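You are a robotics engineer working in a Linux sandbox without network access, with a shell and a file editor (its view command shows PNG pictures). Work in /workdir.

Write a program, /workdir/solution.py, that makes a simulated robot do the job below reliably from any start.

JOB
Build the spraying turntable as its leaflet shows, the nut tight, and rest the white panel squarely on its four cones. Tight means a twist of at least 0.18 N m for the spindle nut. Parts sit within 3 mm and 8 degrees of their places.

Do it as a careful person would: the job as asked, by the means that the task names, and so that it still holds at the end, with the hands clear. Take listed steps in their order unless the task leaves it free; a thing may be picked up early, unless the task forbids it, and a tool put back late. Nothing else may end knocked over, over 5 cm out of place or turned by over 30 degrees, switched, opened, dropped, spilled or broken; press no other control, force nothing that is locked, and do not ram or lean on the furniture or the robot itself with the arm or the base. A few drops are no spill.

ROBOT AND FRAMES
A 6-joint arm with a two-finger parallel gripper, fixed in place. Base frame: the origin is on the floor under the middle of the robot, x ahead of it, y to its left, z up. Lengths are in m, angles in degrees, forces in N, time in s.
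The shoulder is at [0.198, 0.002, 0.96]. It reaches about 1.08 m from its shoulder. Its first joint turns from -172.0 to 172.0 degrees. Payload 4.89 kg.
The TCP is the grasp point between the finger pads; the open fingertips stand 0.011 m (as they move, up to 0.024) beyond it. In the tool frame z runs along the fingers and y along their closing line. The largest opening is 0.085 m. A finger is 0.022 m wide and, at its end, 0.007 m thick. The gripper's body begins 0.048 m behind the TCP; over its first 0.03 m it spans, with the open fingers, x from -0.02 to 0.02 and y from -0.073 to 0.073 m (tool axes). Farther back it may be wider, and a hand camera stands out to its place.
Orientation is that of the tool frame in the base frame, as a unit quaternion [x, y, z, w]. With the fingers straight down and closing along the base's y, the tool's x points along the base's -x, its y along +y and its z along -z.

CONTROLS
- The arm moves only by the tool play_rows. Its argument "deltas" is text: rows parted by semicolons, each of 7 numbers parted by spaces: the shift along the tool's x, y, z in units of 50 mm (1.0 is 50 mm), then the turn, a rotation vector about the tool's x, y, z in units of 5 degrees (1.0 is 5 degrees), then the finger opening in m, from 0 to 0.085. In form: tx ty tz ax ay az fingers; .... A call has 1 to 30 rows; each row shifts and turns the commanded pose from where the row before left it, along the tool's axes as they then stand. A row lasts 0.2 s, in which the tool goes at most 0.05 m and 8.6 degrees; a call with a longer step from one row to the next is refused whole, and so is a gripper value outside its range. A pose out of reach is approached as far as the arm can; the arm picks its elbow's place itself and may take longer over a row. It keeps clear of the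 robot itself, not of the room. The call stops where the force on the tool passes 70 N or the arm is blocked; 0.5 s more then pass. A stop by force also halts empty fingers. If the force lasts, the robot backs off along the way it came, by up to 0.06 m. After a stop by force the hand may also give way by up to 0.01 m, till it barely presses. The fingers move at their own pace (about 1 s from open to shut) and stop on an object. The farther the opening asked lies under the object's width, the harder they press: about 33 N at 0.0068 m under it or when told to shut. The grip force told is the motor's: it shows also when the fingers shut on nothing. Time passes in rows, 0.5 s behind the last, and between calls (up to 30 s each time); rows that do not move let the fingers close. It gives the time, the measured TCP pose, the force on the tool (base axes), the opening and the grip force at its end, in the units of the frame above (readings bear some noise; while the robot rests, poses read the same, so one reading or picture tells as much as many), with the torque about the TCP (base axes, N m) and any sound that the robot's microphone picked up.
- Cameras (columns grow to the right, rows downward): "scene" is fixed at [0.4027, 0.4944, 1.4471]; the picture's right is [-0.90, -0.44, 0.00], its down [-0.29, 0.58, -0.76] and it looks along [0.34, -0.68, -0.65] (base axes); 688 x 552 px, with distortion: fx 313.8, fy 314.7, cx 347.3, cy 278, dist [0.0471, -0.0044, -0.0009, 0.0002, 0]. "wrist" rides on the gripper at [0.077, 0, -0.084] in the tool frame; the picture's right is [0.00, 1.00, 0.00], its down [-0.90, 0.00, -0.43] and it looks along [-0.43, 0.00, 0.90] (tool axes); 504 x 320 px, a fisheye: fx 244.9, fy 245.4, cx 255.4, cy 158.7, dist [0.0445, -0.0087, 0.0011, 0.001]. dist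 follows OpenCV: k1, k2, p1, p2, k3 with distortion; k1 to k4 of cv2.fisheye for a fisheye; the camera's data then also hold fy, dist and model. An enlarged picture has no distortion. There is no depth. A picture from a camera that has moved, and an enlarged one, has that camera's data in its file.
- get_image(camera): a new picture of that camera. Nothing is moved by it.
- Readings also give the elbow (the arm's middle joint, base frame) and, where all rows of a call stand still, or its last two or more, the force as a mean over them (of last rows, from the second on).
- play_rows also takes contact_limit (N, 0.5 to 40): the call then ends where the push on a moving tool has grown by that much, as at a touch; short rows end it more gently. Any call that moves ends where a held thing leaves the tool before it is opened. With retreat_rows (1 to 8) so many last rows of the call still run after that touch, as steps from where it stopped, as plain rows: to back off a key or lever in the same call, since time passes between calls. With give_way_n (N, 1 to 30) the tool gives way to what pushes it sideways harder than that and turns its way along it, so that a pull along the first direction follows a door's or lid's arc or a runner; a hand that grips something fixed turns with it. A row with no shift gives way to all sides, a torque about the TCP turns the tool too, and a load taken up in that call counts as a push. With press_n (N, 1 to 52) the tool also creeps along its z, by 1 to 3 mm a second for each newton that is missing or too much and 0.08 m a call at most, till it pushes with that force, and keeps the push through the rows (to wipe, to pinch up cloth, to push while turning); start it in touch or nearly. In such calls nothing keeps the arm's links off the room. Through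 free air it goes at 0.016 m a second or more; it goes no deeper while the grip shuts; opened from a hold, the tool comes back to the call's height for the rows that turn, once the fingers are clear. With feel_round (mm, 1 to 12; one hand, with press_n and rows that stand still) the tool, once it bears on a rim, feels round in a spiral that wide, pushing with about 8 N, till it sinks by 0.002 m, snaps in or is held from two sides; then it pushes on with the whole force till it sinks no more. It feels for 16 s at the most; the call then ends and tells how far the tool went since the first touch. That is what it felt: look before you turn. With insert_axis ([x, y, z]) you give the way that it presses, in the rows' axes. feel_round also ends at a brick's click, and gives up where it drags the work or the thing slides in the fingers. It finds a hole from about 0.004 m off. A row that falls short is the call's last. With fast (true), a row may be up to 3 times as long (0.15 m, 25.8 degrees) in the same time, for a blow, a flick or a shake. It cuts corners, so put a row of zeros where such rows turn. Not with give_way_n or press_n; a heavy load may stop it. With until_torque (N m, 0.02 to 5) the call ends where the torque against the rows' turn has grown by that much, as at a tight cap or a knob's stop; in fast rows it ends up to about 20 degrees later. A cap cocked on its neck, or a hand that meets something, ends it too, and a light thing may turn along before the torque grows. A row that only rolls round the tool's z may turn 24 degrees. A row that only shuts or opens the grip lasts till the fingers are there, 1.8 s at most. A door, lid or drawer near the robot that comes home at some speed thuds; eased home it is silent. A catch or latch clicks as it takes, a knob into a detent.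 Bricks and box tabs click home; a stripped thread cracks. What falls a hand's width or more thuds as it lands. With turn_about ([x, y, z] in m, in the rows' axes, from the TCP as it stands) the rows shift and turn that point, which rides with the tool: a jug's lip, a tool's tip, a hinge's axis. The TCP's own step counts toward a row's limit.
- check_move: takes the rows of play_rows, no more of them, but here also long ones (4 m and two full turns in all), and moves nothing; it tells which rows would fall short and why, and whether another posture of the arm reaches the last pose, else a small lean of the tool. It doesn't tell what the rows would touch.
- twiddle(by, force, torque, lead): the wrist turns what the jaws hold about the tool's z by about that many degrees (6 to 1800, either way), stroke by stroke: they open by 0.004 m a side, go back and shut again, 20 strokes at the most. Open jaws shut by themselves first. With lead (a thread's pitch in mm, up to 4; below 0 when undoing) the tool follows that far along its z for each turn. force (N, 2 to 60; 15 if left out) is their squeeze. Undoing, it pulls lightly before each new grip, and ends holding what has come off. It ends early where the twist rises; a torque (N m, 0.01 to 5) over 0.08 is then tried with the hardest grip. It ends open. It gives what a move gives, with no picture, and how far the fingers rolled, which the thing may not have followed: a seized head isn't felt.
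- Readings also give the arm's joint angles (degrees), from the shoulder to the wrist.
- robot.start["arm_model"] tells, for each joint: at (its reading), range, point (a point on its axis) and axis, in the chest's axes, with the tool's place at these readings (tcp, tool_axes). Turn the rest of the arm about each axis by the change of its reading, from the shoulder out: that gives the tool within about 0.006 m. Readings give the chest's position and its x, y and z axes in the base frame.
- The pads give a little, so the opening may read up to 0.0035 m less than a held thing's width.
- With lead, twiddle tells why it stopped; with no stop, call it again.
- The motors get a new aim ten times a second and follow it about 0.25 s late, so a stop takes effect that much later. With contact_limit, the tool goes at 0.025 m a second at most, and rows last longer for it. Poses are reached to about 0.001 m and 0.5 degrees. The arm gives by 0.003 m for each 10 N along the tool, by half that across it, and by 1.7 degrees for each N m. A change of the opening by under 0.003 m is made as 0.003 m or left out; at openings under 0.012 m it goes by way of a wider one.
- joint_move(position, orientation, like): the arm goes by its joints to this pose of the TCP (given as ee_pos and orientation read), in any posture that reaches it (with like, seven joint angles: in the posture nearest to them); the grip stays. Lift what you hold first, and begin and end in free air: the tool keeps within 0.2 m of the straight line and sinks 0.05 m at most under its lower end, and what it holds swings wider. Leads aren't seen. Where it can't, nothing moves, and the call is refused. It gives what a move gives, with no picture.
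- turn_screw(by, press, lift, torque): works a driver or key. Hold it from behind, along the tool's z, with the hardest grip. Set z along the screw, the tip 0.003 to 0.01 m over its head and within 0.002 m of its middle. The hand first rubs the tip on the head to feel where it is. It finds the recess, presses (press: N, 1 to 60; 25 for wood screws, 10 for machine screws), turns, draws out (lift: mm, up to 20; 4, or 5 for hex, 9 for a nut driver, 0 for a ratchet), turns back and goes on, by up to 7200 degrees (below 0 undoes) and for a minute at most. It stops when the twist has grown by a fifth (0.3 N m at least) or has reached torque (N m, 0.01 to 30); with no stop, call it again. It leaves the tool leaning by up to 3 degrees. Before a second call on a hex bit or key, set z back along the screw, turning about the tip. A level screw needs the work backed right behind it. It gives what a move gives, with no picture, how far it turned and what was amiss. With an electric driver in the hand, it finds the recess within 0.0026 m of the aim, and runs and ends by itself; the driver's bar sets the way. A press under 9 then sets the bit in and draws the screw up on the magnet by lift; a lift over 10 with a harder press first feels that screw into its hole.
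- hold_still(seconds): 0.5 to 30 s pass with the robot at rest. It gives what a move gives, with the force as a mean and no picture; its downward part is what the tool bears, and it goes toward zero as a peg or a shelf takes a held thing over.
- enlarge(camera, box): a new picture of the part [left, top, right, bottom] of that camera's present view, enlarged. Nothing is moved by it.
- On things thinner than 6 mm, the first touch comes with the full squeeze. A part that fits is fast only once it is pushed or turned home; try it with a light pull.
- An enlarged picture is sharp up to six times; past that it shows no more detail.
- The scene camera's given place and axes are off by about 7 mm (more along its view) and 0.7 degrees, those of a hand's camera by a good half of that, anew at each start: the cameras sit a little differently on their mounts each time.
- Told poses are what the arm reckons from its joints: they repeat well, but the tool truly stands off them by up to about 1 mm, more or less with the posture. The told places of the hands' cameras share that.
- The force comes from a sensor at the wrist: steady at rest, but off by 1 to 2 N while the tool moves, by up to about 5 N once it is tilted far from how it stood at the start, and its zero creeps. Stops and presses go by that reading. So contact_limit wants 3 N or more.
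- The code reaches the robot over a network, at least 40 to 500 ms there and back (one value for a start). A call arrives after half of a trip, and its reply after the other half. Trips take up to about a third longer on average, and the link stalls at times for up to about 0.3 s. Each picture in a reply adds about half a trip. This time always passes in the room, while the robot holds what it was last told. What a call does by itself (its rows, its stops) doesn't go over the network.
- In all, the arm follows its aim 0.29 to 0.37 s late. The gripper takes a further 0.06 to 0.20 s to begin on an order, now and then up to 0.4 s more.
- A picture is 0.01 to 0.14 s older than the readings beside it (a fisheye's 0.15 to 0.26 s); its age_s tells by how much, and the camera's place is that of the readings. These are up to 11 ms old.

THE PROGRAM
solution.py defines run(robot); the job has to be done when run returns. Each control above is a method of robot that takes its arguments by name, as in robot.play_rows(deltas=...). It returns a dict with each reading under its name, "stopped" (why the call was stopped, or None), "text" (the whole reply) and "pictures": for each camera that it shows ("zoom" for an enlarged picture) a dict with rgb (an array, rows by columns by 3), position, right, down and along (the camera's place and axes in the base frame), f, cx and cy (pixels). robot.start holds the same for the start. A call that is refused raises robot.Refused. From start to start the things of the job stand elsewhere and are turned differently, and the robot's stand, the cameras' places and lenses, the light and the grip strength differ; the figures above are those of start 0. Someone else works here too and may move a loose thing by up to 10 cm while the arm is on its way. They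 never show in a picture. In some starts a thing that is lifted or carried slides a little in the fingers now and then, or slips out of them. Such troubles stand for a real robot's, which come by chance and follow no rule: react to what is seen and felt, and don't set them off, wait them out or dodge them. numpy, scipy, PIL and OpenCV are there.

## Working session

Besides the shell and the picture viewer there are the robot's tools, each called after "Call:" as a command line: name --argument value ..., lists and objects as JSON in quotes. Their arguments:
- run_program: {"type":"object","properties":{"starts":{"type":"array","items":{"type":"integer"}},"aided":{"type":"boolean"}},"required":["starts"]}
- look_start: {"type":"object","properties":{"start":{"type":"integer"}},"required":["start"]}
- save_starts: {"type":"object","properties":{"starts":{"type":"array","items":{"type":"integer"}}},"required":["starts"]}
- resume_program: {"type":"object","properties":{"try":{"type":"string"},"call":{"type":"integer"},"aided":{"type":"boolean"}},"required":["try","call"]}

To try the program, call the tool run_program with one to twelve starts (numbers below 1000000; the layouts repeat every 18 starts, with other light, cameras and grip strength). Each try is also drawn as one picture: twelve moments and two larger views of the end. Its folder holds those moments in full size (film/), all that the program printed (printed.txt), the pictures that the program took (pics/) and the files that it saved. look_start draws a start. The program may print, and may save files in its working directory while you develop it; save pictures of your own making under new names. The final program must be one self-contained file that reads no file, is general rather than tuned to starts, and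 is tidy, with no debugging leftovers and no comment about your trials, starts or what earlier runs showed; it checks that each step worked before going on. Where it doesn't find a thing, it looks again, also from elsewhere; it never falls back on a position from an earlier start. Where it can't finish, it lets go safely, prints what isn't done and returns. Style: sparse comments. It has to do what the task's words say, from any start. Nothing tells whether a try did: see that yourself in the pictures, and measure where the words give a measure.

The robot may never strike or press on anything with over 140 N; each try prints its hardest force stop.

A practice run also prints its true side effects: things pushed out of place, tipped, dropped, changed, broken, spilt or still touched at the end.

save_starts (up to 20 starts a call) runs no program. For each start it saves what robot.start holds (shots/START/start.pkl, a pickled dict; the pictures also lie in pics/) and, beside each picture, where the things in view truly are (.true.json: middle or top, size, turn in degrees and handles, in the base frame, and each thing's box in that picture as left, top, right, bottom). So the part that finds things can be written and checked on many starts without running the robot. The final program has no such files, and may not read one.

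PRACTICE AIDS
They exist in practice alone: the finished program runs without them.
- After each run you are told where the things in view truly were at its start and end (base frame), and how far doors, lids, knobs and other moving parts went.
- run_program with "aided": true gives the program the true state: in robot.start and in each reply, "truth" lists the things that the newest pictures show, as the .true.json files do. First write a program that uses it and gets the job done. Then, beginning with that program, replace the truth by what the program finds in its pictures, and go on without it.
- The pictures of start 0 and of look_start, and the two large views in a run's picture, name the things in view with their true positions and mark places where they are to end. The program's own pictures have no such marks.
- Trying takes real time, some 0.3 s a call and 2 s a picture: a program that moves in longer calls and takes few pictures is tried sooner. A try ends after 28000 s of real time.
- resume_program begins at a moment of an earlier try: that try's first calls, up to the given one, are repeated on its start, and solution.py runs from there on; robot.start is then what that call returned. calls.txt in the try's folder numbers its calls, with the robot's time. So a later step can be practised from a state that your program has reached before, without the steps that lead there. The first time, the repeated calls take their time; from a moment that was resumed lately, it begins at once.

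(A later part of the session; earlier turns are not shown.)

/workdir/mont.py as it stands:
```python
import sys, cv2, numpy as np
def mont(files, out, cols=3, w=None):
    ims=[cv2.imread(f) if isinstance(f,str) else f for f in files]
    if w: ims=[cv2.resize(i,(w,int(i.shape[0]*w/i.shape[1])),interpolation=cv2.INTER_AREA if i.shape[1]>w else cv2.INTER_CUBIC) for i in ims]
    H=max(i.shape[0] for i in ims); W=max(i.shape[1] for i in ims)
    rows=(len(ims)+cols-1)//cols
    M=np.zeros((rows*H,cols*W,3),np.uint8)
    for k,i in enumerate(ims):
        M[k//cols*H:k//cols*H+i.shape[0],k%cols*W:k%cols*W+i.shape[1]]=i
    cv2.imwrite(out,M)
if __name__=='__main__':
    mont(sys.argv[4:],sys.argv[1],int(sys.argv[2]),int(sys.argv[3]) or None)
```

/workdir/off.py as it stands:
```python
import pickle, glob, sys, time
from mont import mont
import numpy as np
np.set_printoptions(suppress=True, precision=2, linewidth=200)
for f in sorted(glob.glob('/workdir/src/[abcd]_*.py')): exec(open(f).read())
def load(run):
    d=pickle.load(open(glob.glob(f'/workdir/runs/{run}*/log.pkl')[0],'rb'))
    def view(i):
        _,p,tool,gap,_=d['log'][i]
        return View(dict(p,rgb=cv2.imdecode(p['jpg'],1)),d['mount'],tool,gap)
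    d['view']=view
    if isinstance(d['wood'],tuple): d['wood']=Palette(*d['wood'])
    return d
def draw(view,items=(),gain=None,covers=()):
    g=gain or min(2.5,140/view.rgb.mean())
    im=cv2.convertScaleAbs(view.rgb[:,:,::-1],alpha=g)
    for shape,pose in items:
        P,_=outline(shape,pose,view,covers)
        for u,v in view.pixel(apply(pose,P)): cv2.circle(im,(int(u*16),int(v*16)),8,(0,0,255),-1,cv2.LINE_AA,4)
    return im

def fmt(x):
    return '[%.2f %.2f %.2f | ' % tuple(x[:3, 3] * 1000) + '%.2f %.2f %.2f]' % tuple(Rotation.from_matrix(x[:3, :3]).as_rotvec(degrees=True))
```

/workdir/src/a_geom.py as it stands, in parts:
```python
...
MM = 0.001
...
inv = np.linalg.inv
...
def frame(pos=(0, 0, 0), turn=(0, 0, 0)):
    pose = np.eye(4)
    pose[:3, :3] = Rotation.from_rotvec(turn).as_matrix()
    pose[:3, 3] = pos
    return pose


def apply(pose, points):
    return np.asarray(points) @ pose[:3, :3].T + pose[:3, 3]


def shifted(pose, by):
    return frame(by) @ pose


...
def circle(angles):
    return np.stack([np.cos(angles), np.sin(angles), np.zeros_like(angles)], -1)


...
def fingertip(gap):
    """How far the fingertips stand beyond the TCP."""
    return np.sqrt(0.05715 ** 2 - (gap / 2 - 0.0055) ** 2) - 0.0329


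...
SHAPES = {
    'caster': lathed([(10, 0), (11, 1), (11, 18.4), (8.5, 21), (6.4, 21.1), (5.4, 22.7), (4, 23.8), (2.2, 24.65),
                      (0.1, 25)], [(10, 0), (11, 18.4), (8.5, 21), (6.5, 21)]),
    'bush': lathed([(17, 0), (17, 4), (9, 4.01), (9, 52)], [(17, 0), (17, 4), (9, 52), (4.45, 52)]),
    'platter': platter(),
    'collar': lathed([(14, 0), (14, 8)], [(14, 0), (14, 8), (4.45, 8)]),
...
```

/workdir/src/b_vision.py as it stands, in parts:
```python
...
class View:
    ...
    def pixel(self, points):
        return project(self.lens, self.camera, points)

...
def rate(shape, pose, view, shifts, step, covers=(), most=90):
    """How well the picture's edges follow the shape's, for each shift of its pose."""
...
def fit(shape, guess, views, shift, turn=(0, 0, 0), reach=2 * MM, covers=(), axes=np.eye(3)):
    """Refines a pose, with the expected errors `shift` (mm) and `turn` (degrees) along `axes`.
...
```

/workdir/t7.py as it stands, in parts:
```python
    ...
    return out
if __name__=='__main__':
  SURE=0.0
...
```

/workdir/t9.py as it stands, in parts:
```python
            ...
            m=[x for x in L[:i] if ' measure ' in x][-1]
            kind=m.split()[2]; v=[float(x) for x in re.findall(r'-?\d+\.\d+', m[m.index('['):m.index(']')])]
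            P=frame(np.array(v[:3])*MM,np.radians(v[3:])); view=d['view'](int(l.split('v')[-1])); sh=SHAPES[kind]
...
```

View /workdir/o.png

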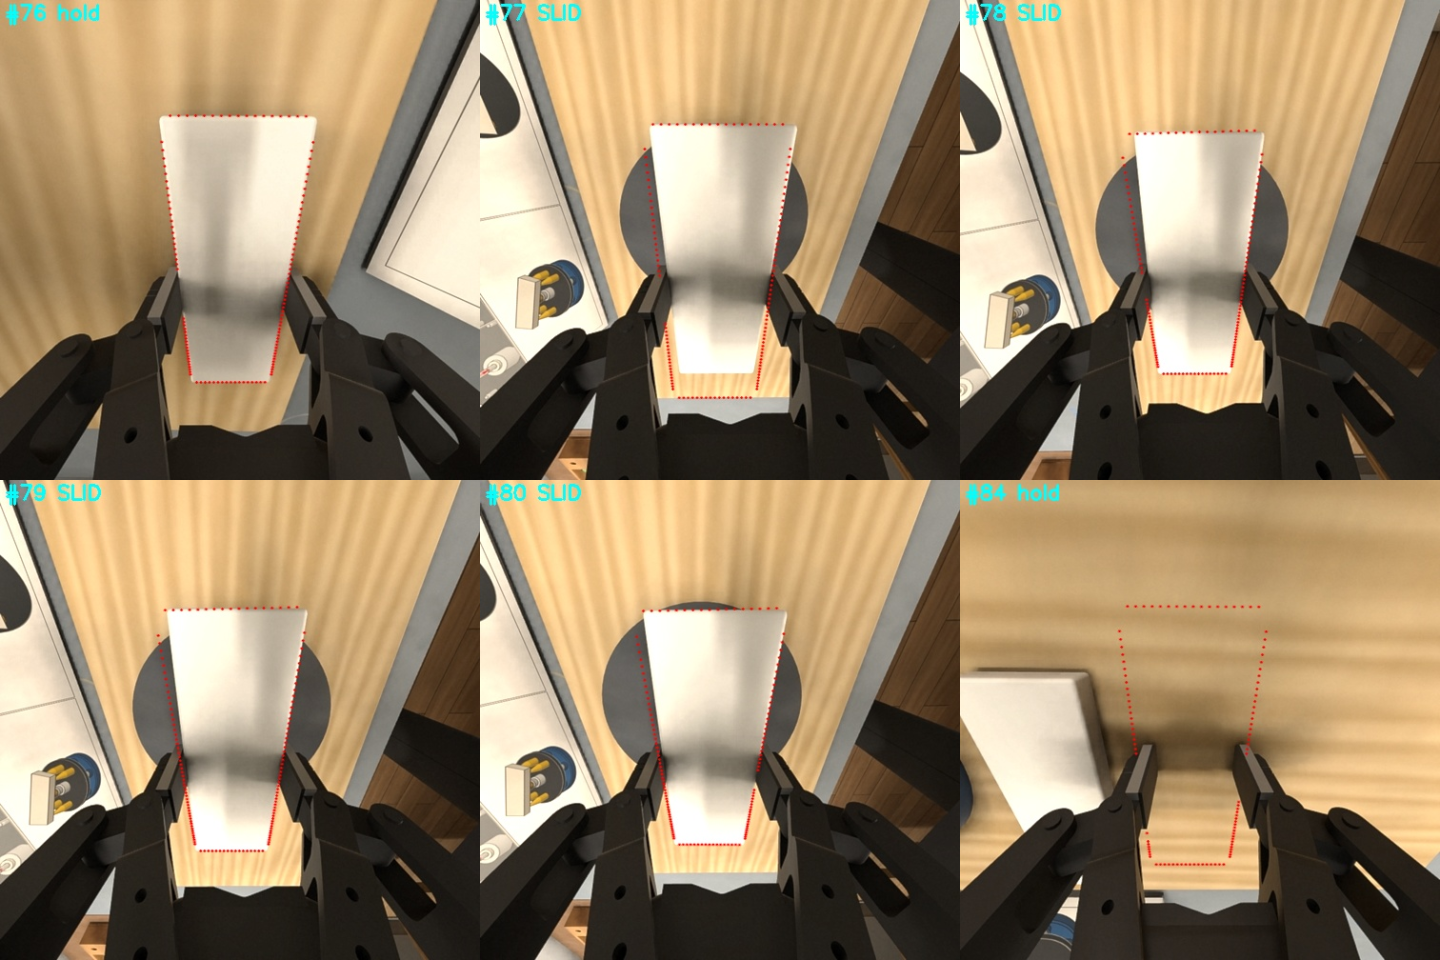

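```bash
cd /workdir; grep -n "#3 \|#4 \|#5 \|#6 " runs/012_start1/notes.txt | cut -c1-200; grep -n -A6 "#77 \|#78 " runs/012_start7/notes.txt | cut -c1-200; cat > t10.py <<'E'
from off import *
import re,os
def case(run,tag):
    d=load(run); L=open(f'runs/{run}/notes.txt').read().split('\n')
    i=[k for k,l in enumerate(L) if f'#{tag} ' in l][0]
    h=[x for x in L[:i] if ' hold [' in x][-1]; kind=[x for x in L[:i] if ' measure ' in x][-1].split()[2]
    v=[float(x) for x in re.findall(r'-?\d+\.\d+', h[h.index('['):h.index(']')])]
    view=d['view'](int(L[i].split('v')[-1]))
    return kind,view,view.tool@frame(np.array(v[:3])*MM,np.radians(v[3:]))
if __name__=='__main__':
  ims=[]
  for run,tag in (('012_start13',77),('012_start1',4),('012_start7',78)):
    kind,view,was=case(run,tag); sh=SHAPES[kind]; axes=view.tool[:3,:3]
    print(run,kind); res=[]
    for dz in range(-2,15,2):
        g=shifted(was,axes[:,2]*dz*MM)
        p,m=fit(sh,g,[view],(2,.5,2),(.3,3,.3),axes=axes)
        res.append((m,p))
        print(dz,'%.2f'%rate(sh,g,view,np.zeros((1,3)),1.5*MM)[0],fmt(inv(was)@p),'%.2f'%m)
    ims+= [draw(view,[(sh,was)]),draw(view,[(sh,max(res,key=lambda e:e[0])[1])])]
  mont(ims,'o.png',2,600)
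E
python3 t10.py
```

```text
22:  92.8 hold [0.5 0.5 32.3 | 89.9 -155.4 0.5] (-0.36 0.04 -0.05) 0.7938 #3 v26
23: 100.0 SLID 5.6 [4.4 -0.4 -8.7 | -0.6 13.6 0.1] 0.5001 0.022 #4 v27
28: 116.2 measure caster [693.2 -296.6 748.4 | 0.0 0.0 0.0] 0.8723 (-0.19 -0.27 -0.04) #5 v28
30: 119.8 measure caster [693.0 -296.6 748.4 | 0.0 0.0 0.0] 0.78 (-0.16 -0.08 -0.08) #6 v29
171: 950.9 SLID 1.8 [-0.7 0.6 -1.3 | 0.0 0.8 -0.2] 0.7023 0.0559 #77 v100
172- 957.3 near (-0.03 0.12 3.94) [-0.3, 0.9, -1.3] 
173- 958.8 down (0.71 -0.24 2.13) [-0.2, 1.3, -0.1] 
174- 962.7 pressed {} (0.18 0.09 2.03) [0.1, 0.9, 2.3] 
175: 962.7 SLID 2.9 [-0.2 0.7 -1.8 | -0.1 1.8 -0.5] 0.6774 0.0559 #78 v101
176- 969.9 near (0.89 -0.34 5.63) [-0.2, 1.1, 1.4] 
177- 971.3 down (0.37 -0.06 3.63) [0.3, 0.5, 0.6] 
178- 990.2 pressed {'feel_round': 3} (0.87 1.84 3.63) [-0.4, 0.4, 2.4] 
179- 990.2 SLID 1.9 [-0.4 0.4 0.9 | -0.1 1.1 0.0] 0.7582 0.0559 #79 v102
180- 995.1 sits panel (-0.14 1.19 1.05) 1.312 0.7474 #80 v103
012_start13 panel
-2 0.10 [-0.27 -1.47 1.68 | -0.07 -1.56 0.35] 0.65
0 0.18 [-0.24 -1.09 0.25 | -0.05 -0.41 0.22] 0.61
2 0.10 [-0.05 -1.95 -1.63 | -0.09 1.18 0.47] 0.81
4 0.13 [0.60 -0.53 -6.67 | -0.02 -0.14 0.14] 0.44
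6 0.21 [0.66 -0.41 -7.09 | -0.02 -0.23 0.13] 0.44
8 0.27 [0.71 -0.35 -7.31 | -0.02 -0.51 0.04] 0.44
10 0.22 [0.87 0.12 -8.97 | -0.02 0.06 0.20] 0.44
12 0.14 [1.17 0.79 -11.36 | -0.01 -0.07 0.19] 0.45
14 0.09 [1.18 0.91 -11.77 | -0.00 -0.13 0.17] 0.45
012_start1 caster
-2 -0.00 [-0.18 -0.15 2.05 | 0.19 -0.11 0.00] 0.06
0 0.00 [-0.48 -0.73 -0.63 | 0.50 -0.28 0.01] 0.09
2 0.03 [-0.11 -0.16 -2.20 | -0.18 0.11 -0.00] 0.09
4 0.01 [-0.01 0.07 -4.21 | 0.01 -0.00 0.00] 0.07
6 -0.00 [0.01 0.06 -5.67 | -0.55 0.32 -0.01] 0.11
8 -0.01 [-0.05 -0.01 -7.93 | 0.07 -0.05 0.00] 0.12
10 -0.03 [-0.57 -0.50 -9.97 | 0.17 -0.12 0.00] 0.11
12 -0.04 [-0.14 0.15 -11.61 | -0.41 0.21 -0.00] 0.11
14 -0.07 [0.42 0.62 -13.20 | -0.61 0.34 -0.01] 0.11
012_start7 panel
-2 0.10 [-0.26 -0.41 1.86 | -0.01 -1.75 0.28] 0.75
0 0.15 [-0.27 -0.42 1.82 | -0.01 -1.73 0.28] 0.75
2 0.11 [-0.39 -1.72 -0.97 | -0.01 0.38 0.22] 0.77
4 0.19 [-0.20 -1.40 -2.69 | -0.02 -0.12 0.33] 0.51
6 0.29 [0.13 -0.19 -6.51 | -0.01 -0.66 0.18] 0.47
8 0.29 [0.32 0.06 -7.61 | 0.01 -1.35 0.07] 0.46
10 0.24 [0.34 0.28 -8.33 | 0.00 -1.19 0.13] 0.47
12 0.19 [0.22 -0.05 -12.04 | -0.01 1.90 -0.02] 0.41
14 0.11 [0.33 0.16 -12.82 | -0.01 1.41 -0.12] 0.40
```

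View /workdir/o.png

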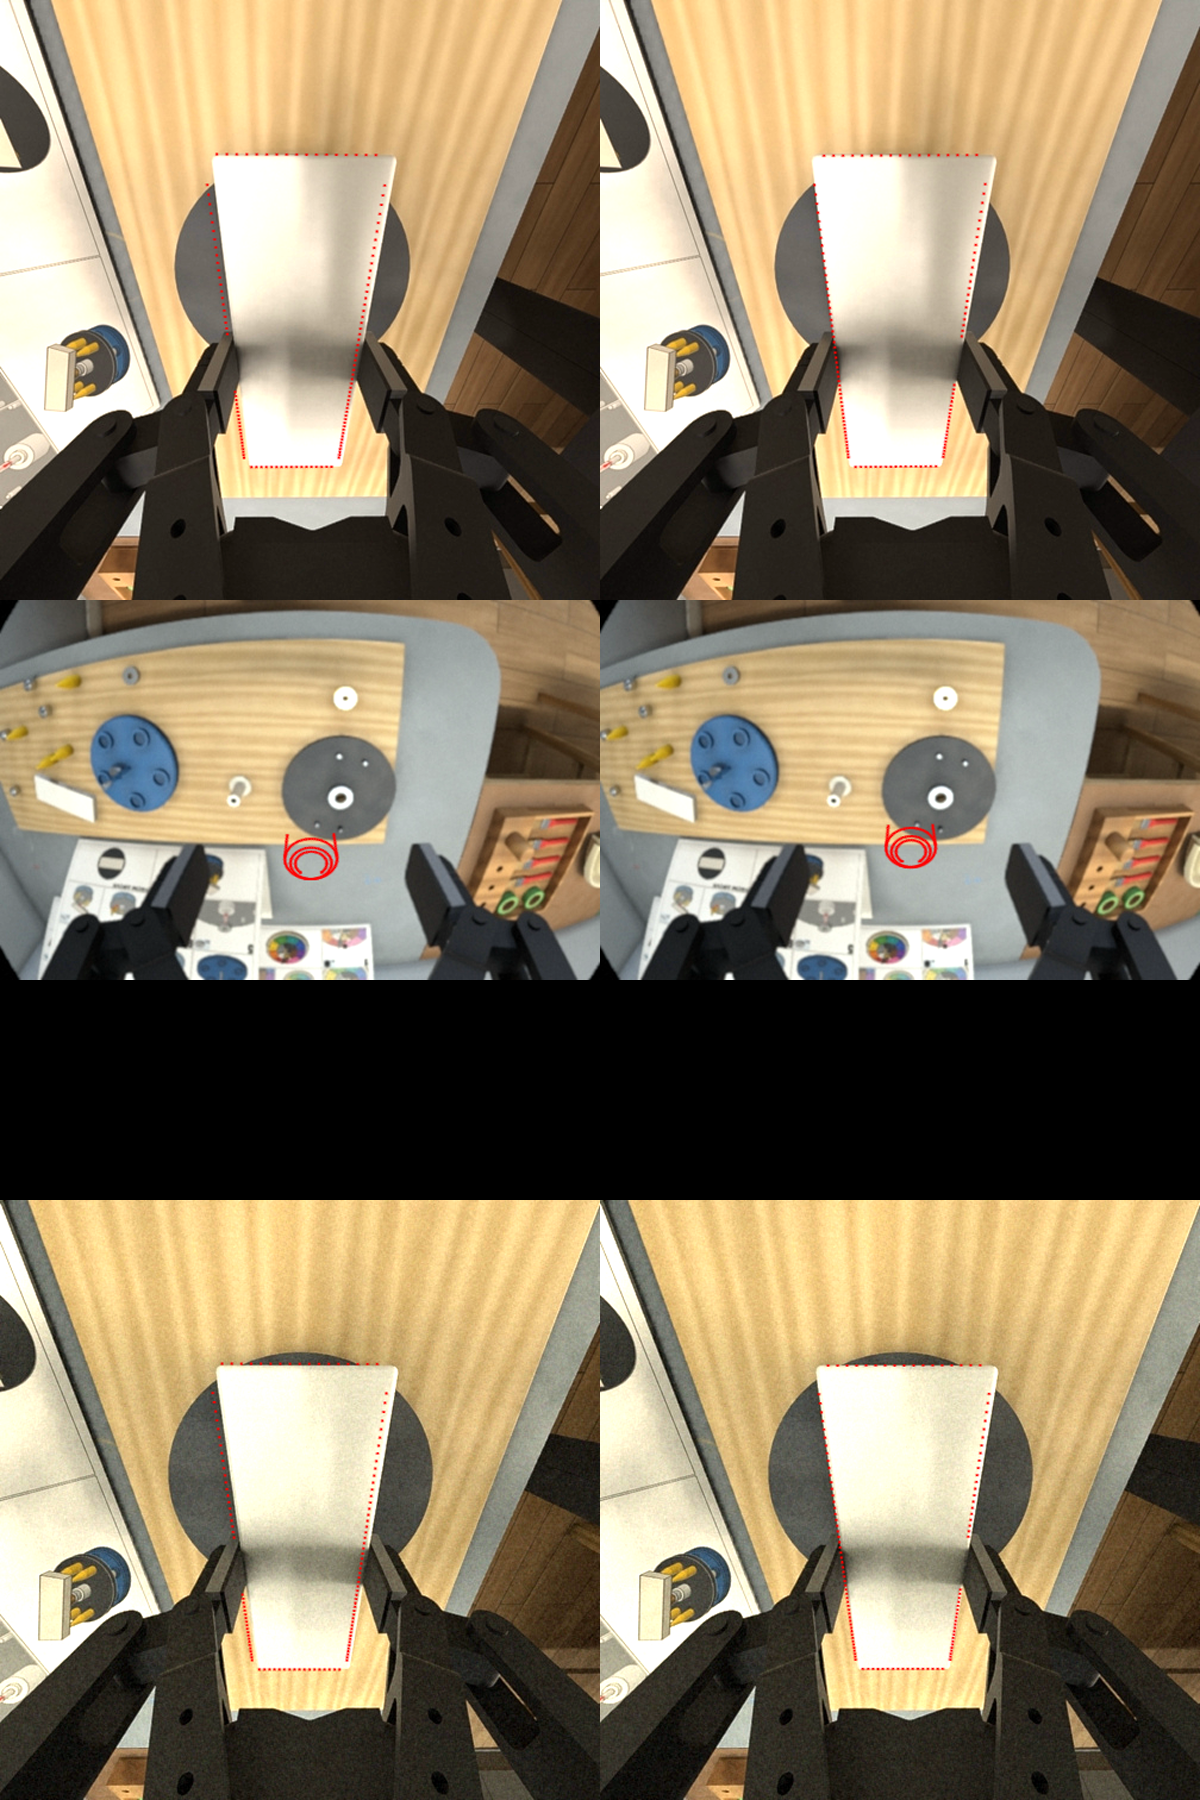

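```bash
cd /workdir; sed -i "s#runs/{run}\*/log.pkl#runs/{run}/log.pkl#" off.py; cat > t11.py <<'E'
from t10 import *
ims=[]
def fingers(view,im):
    g=view.gap/2; tip=fingertip(view.gap)
    for s in (-1,1):
        P=np.vstack([np.linspace((0.011,s*g,tip),(0.011,s*g,tip-0.037),20),np.linspace((0.011,s*g,tip),(-0.011,s*g,tip),12)])
        for u,v in view.pixel(apply(view.tool,P)): cv2.circle(im,(int(u*16),int(v*16)),14,(0,255,0),-1,cv2.LINE_AA,4)
    return im
for run,tags in (('012_start13',(76,77)),('012_start1',(3,4)),('012_start7',(76,78))):
  for tag in tags:
    L=open(f'runs/{run}/notes.txt').read().split('\n')
    kind,view,was=case(run,tags[1]); 
    d=load(run); v=d['view'](int([l for l in L if f'#{tag} ' in l][0].split('v')[-1]))
    was=v.tool@inv(view.tool)@was
    im=fingers(v,draw(v,[(SHAPES[kind],was)],gain=1.3))
    if kind=='panel':
        c=v.pixel(apply(v.tool,(0,0,0.01))).astype(int); im=im[max(0,c[1]-330):c[1]+150,c[0]-240:c[0]+240]
    ims.append(im); print(v.size,v.lens['f'])
mont(ims,'o.png',2,640)
E
python3 t11.py
```

```text
[504 504] 201.4
[504 504] 188.6
[504 504] 1252.6
[504 504] 1105.4
[504 504] 211.3
[504 504] 195.2
```

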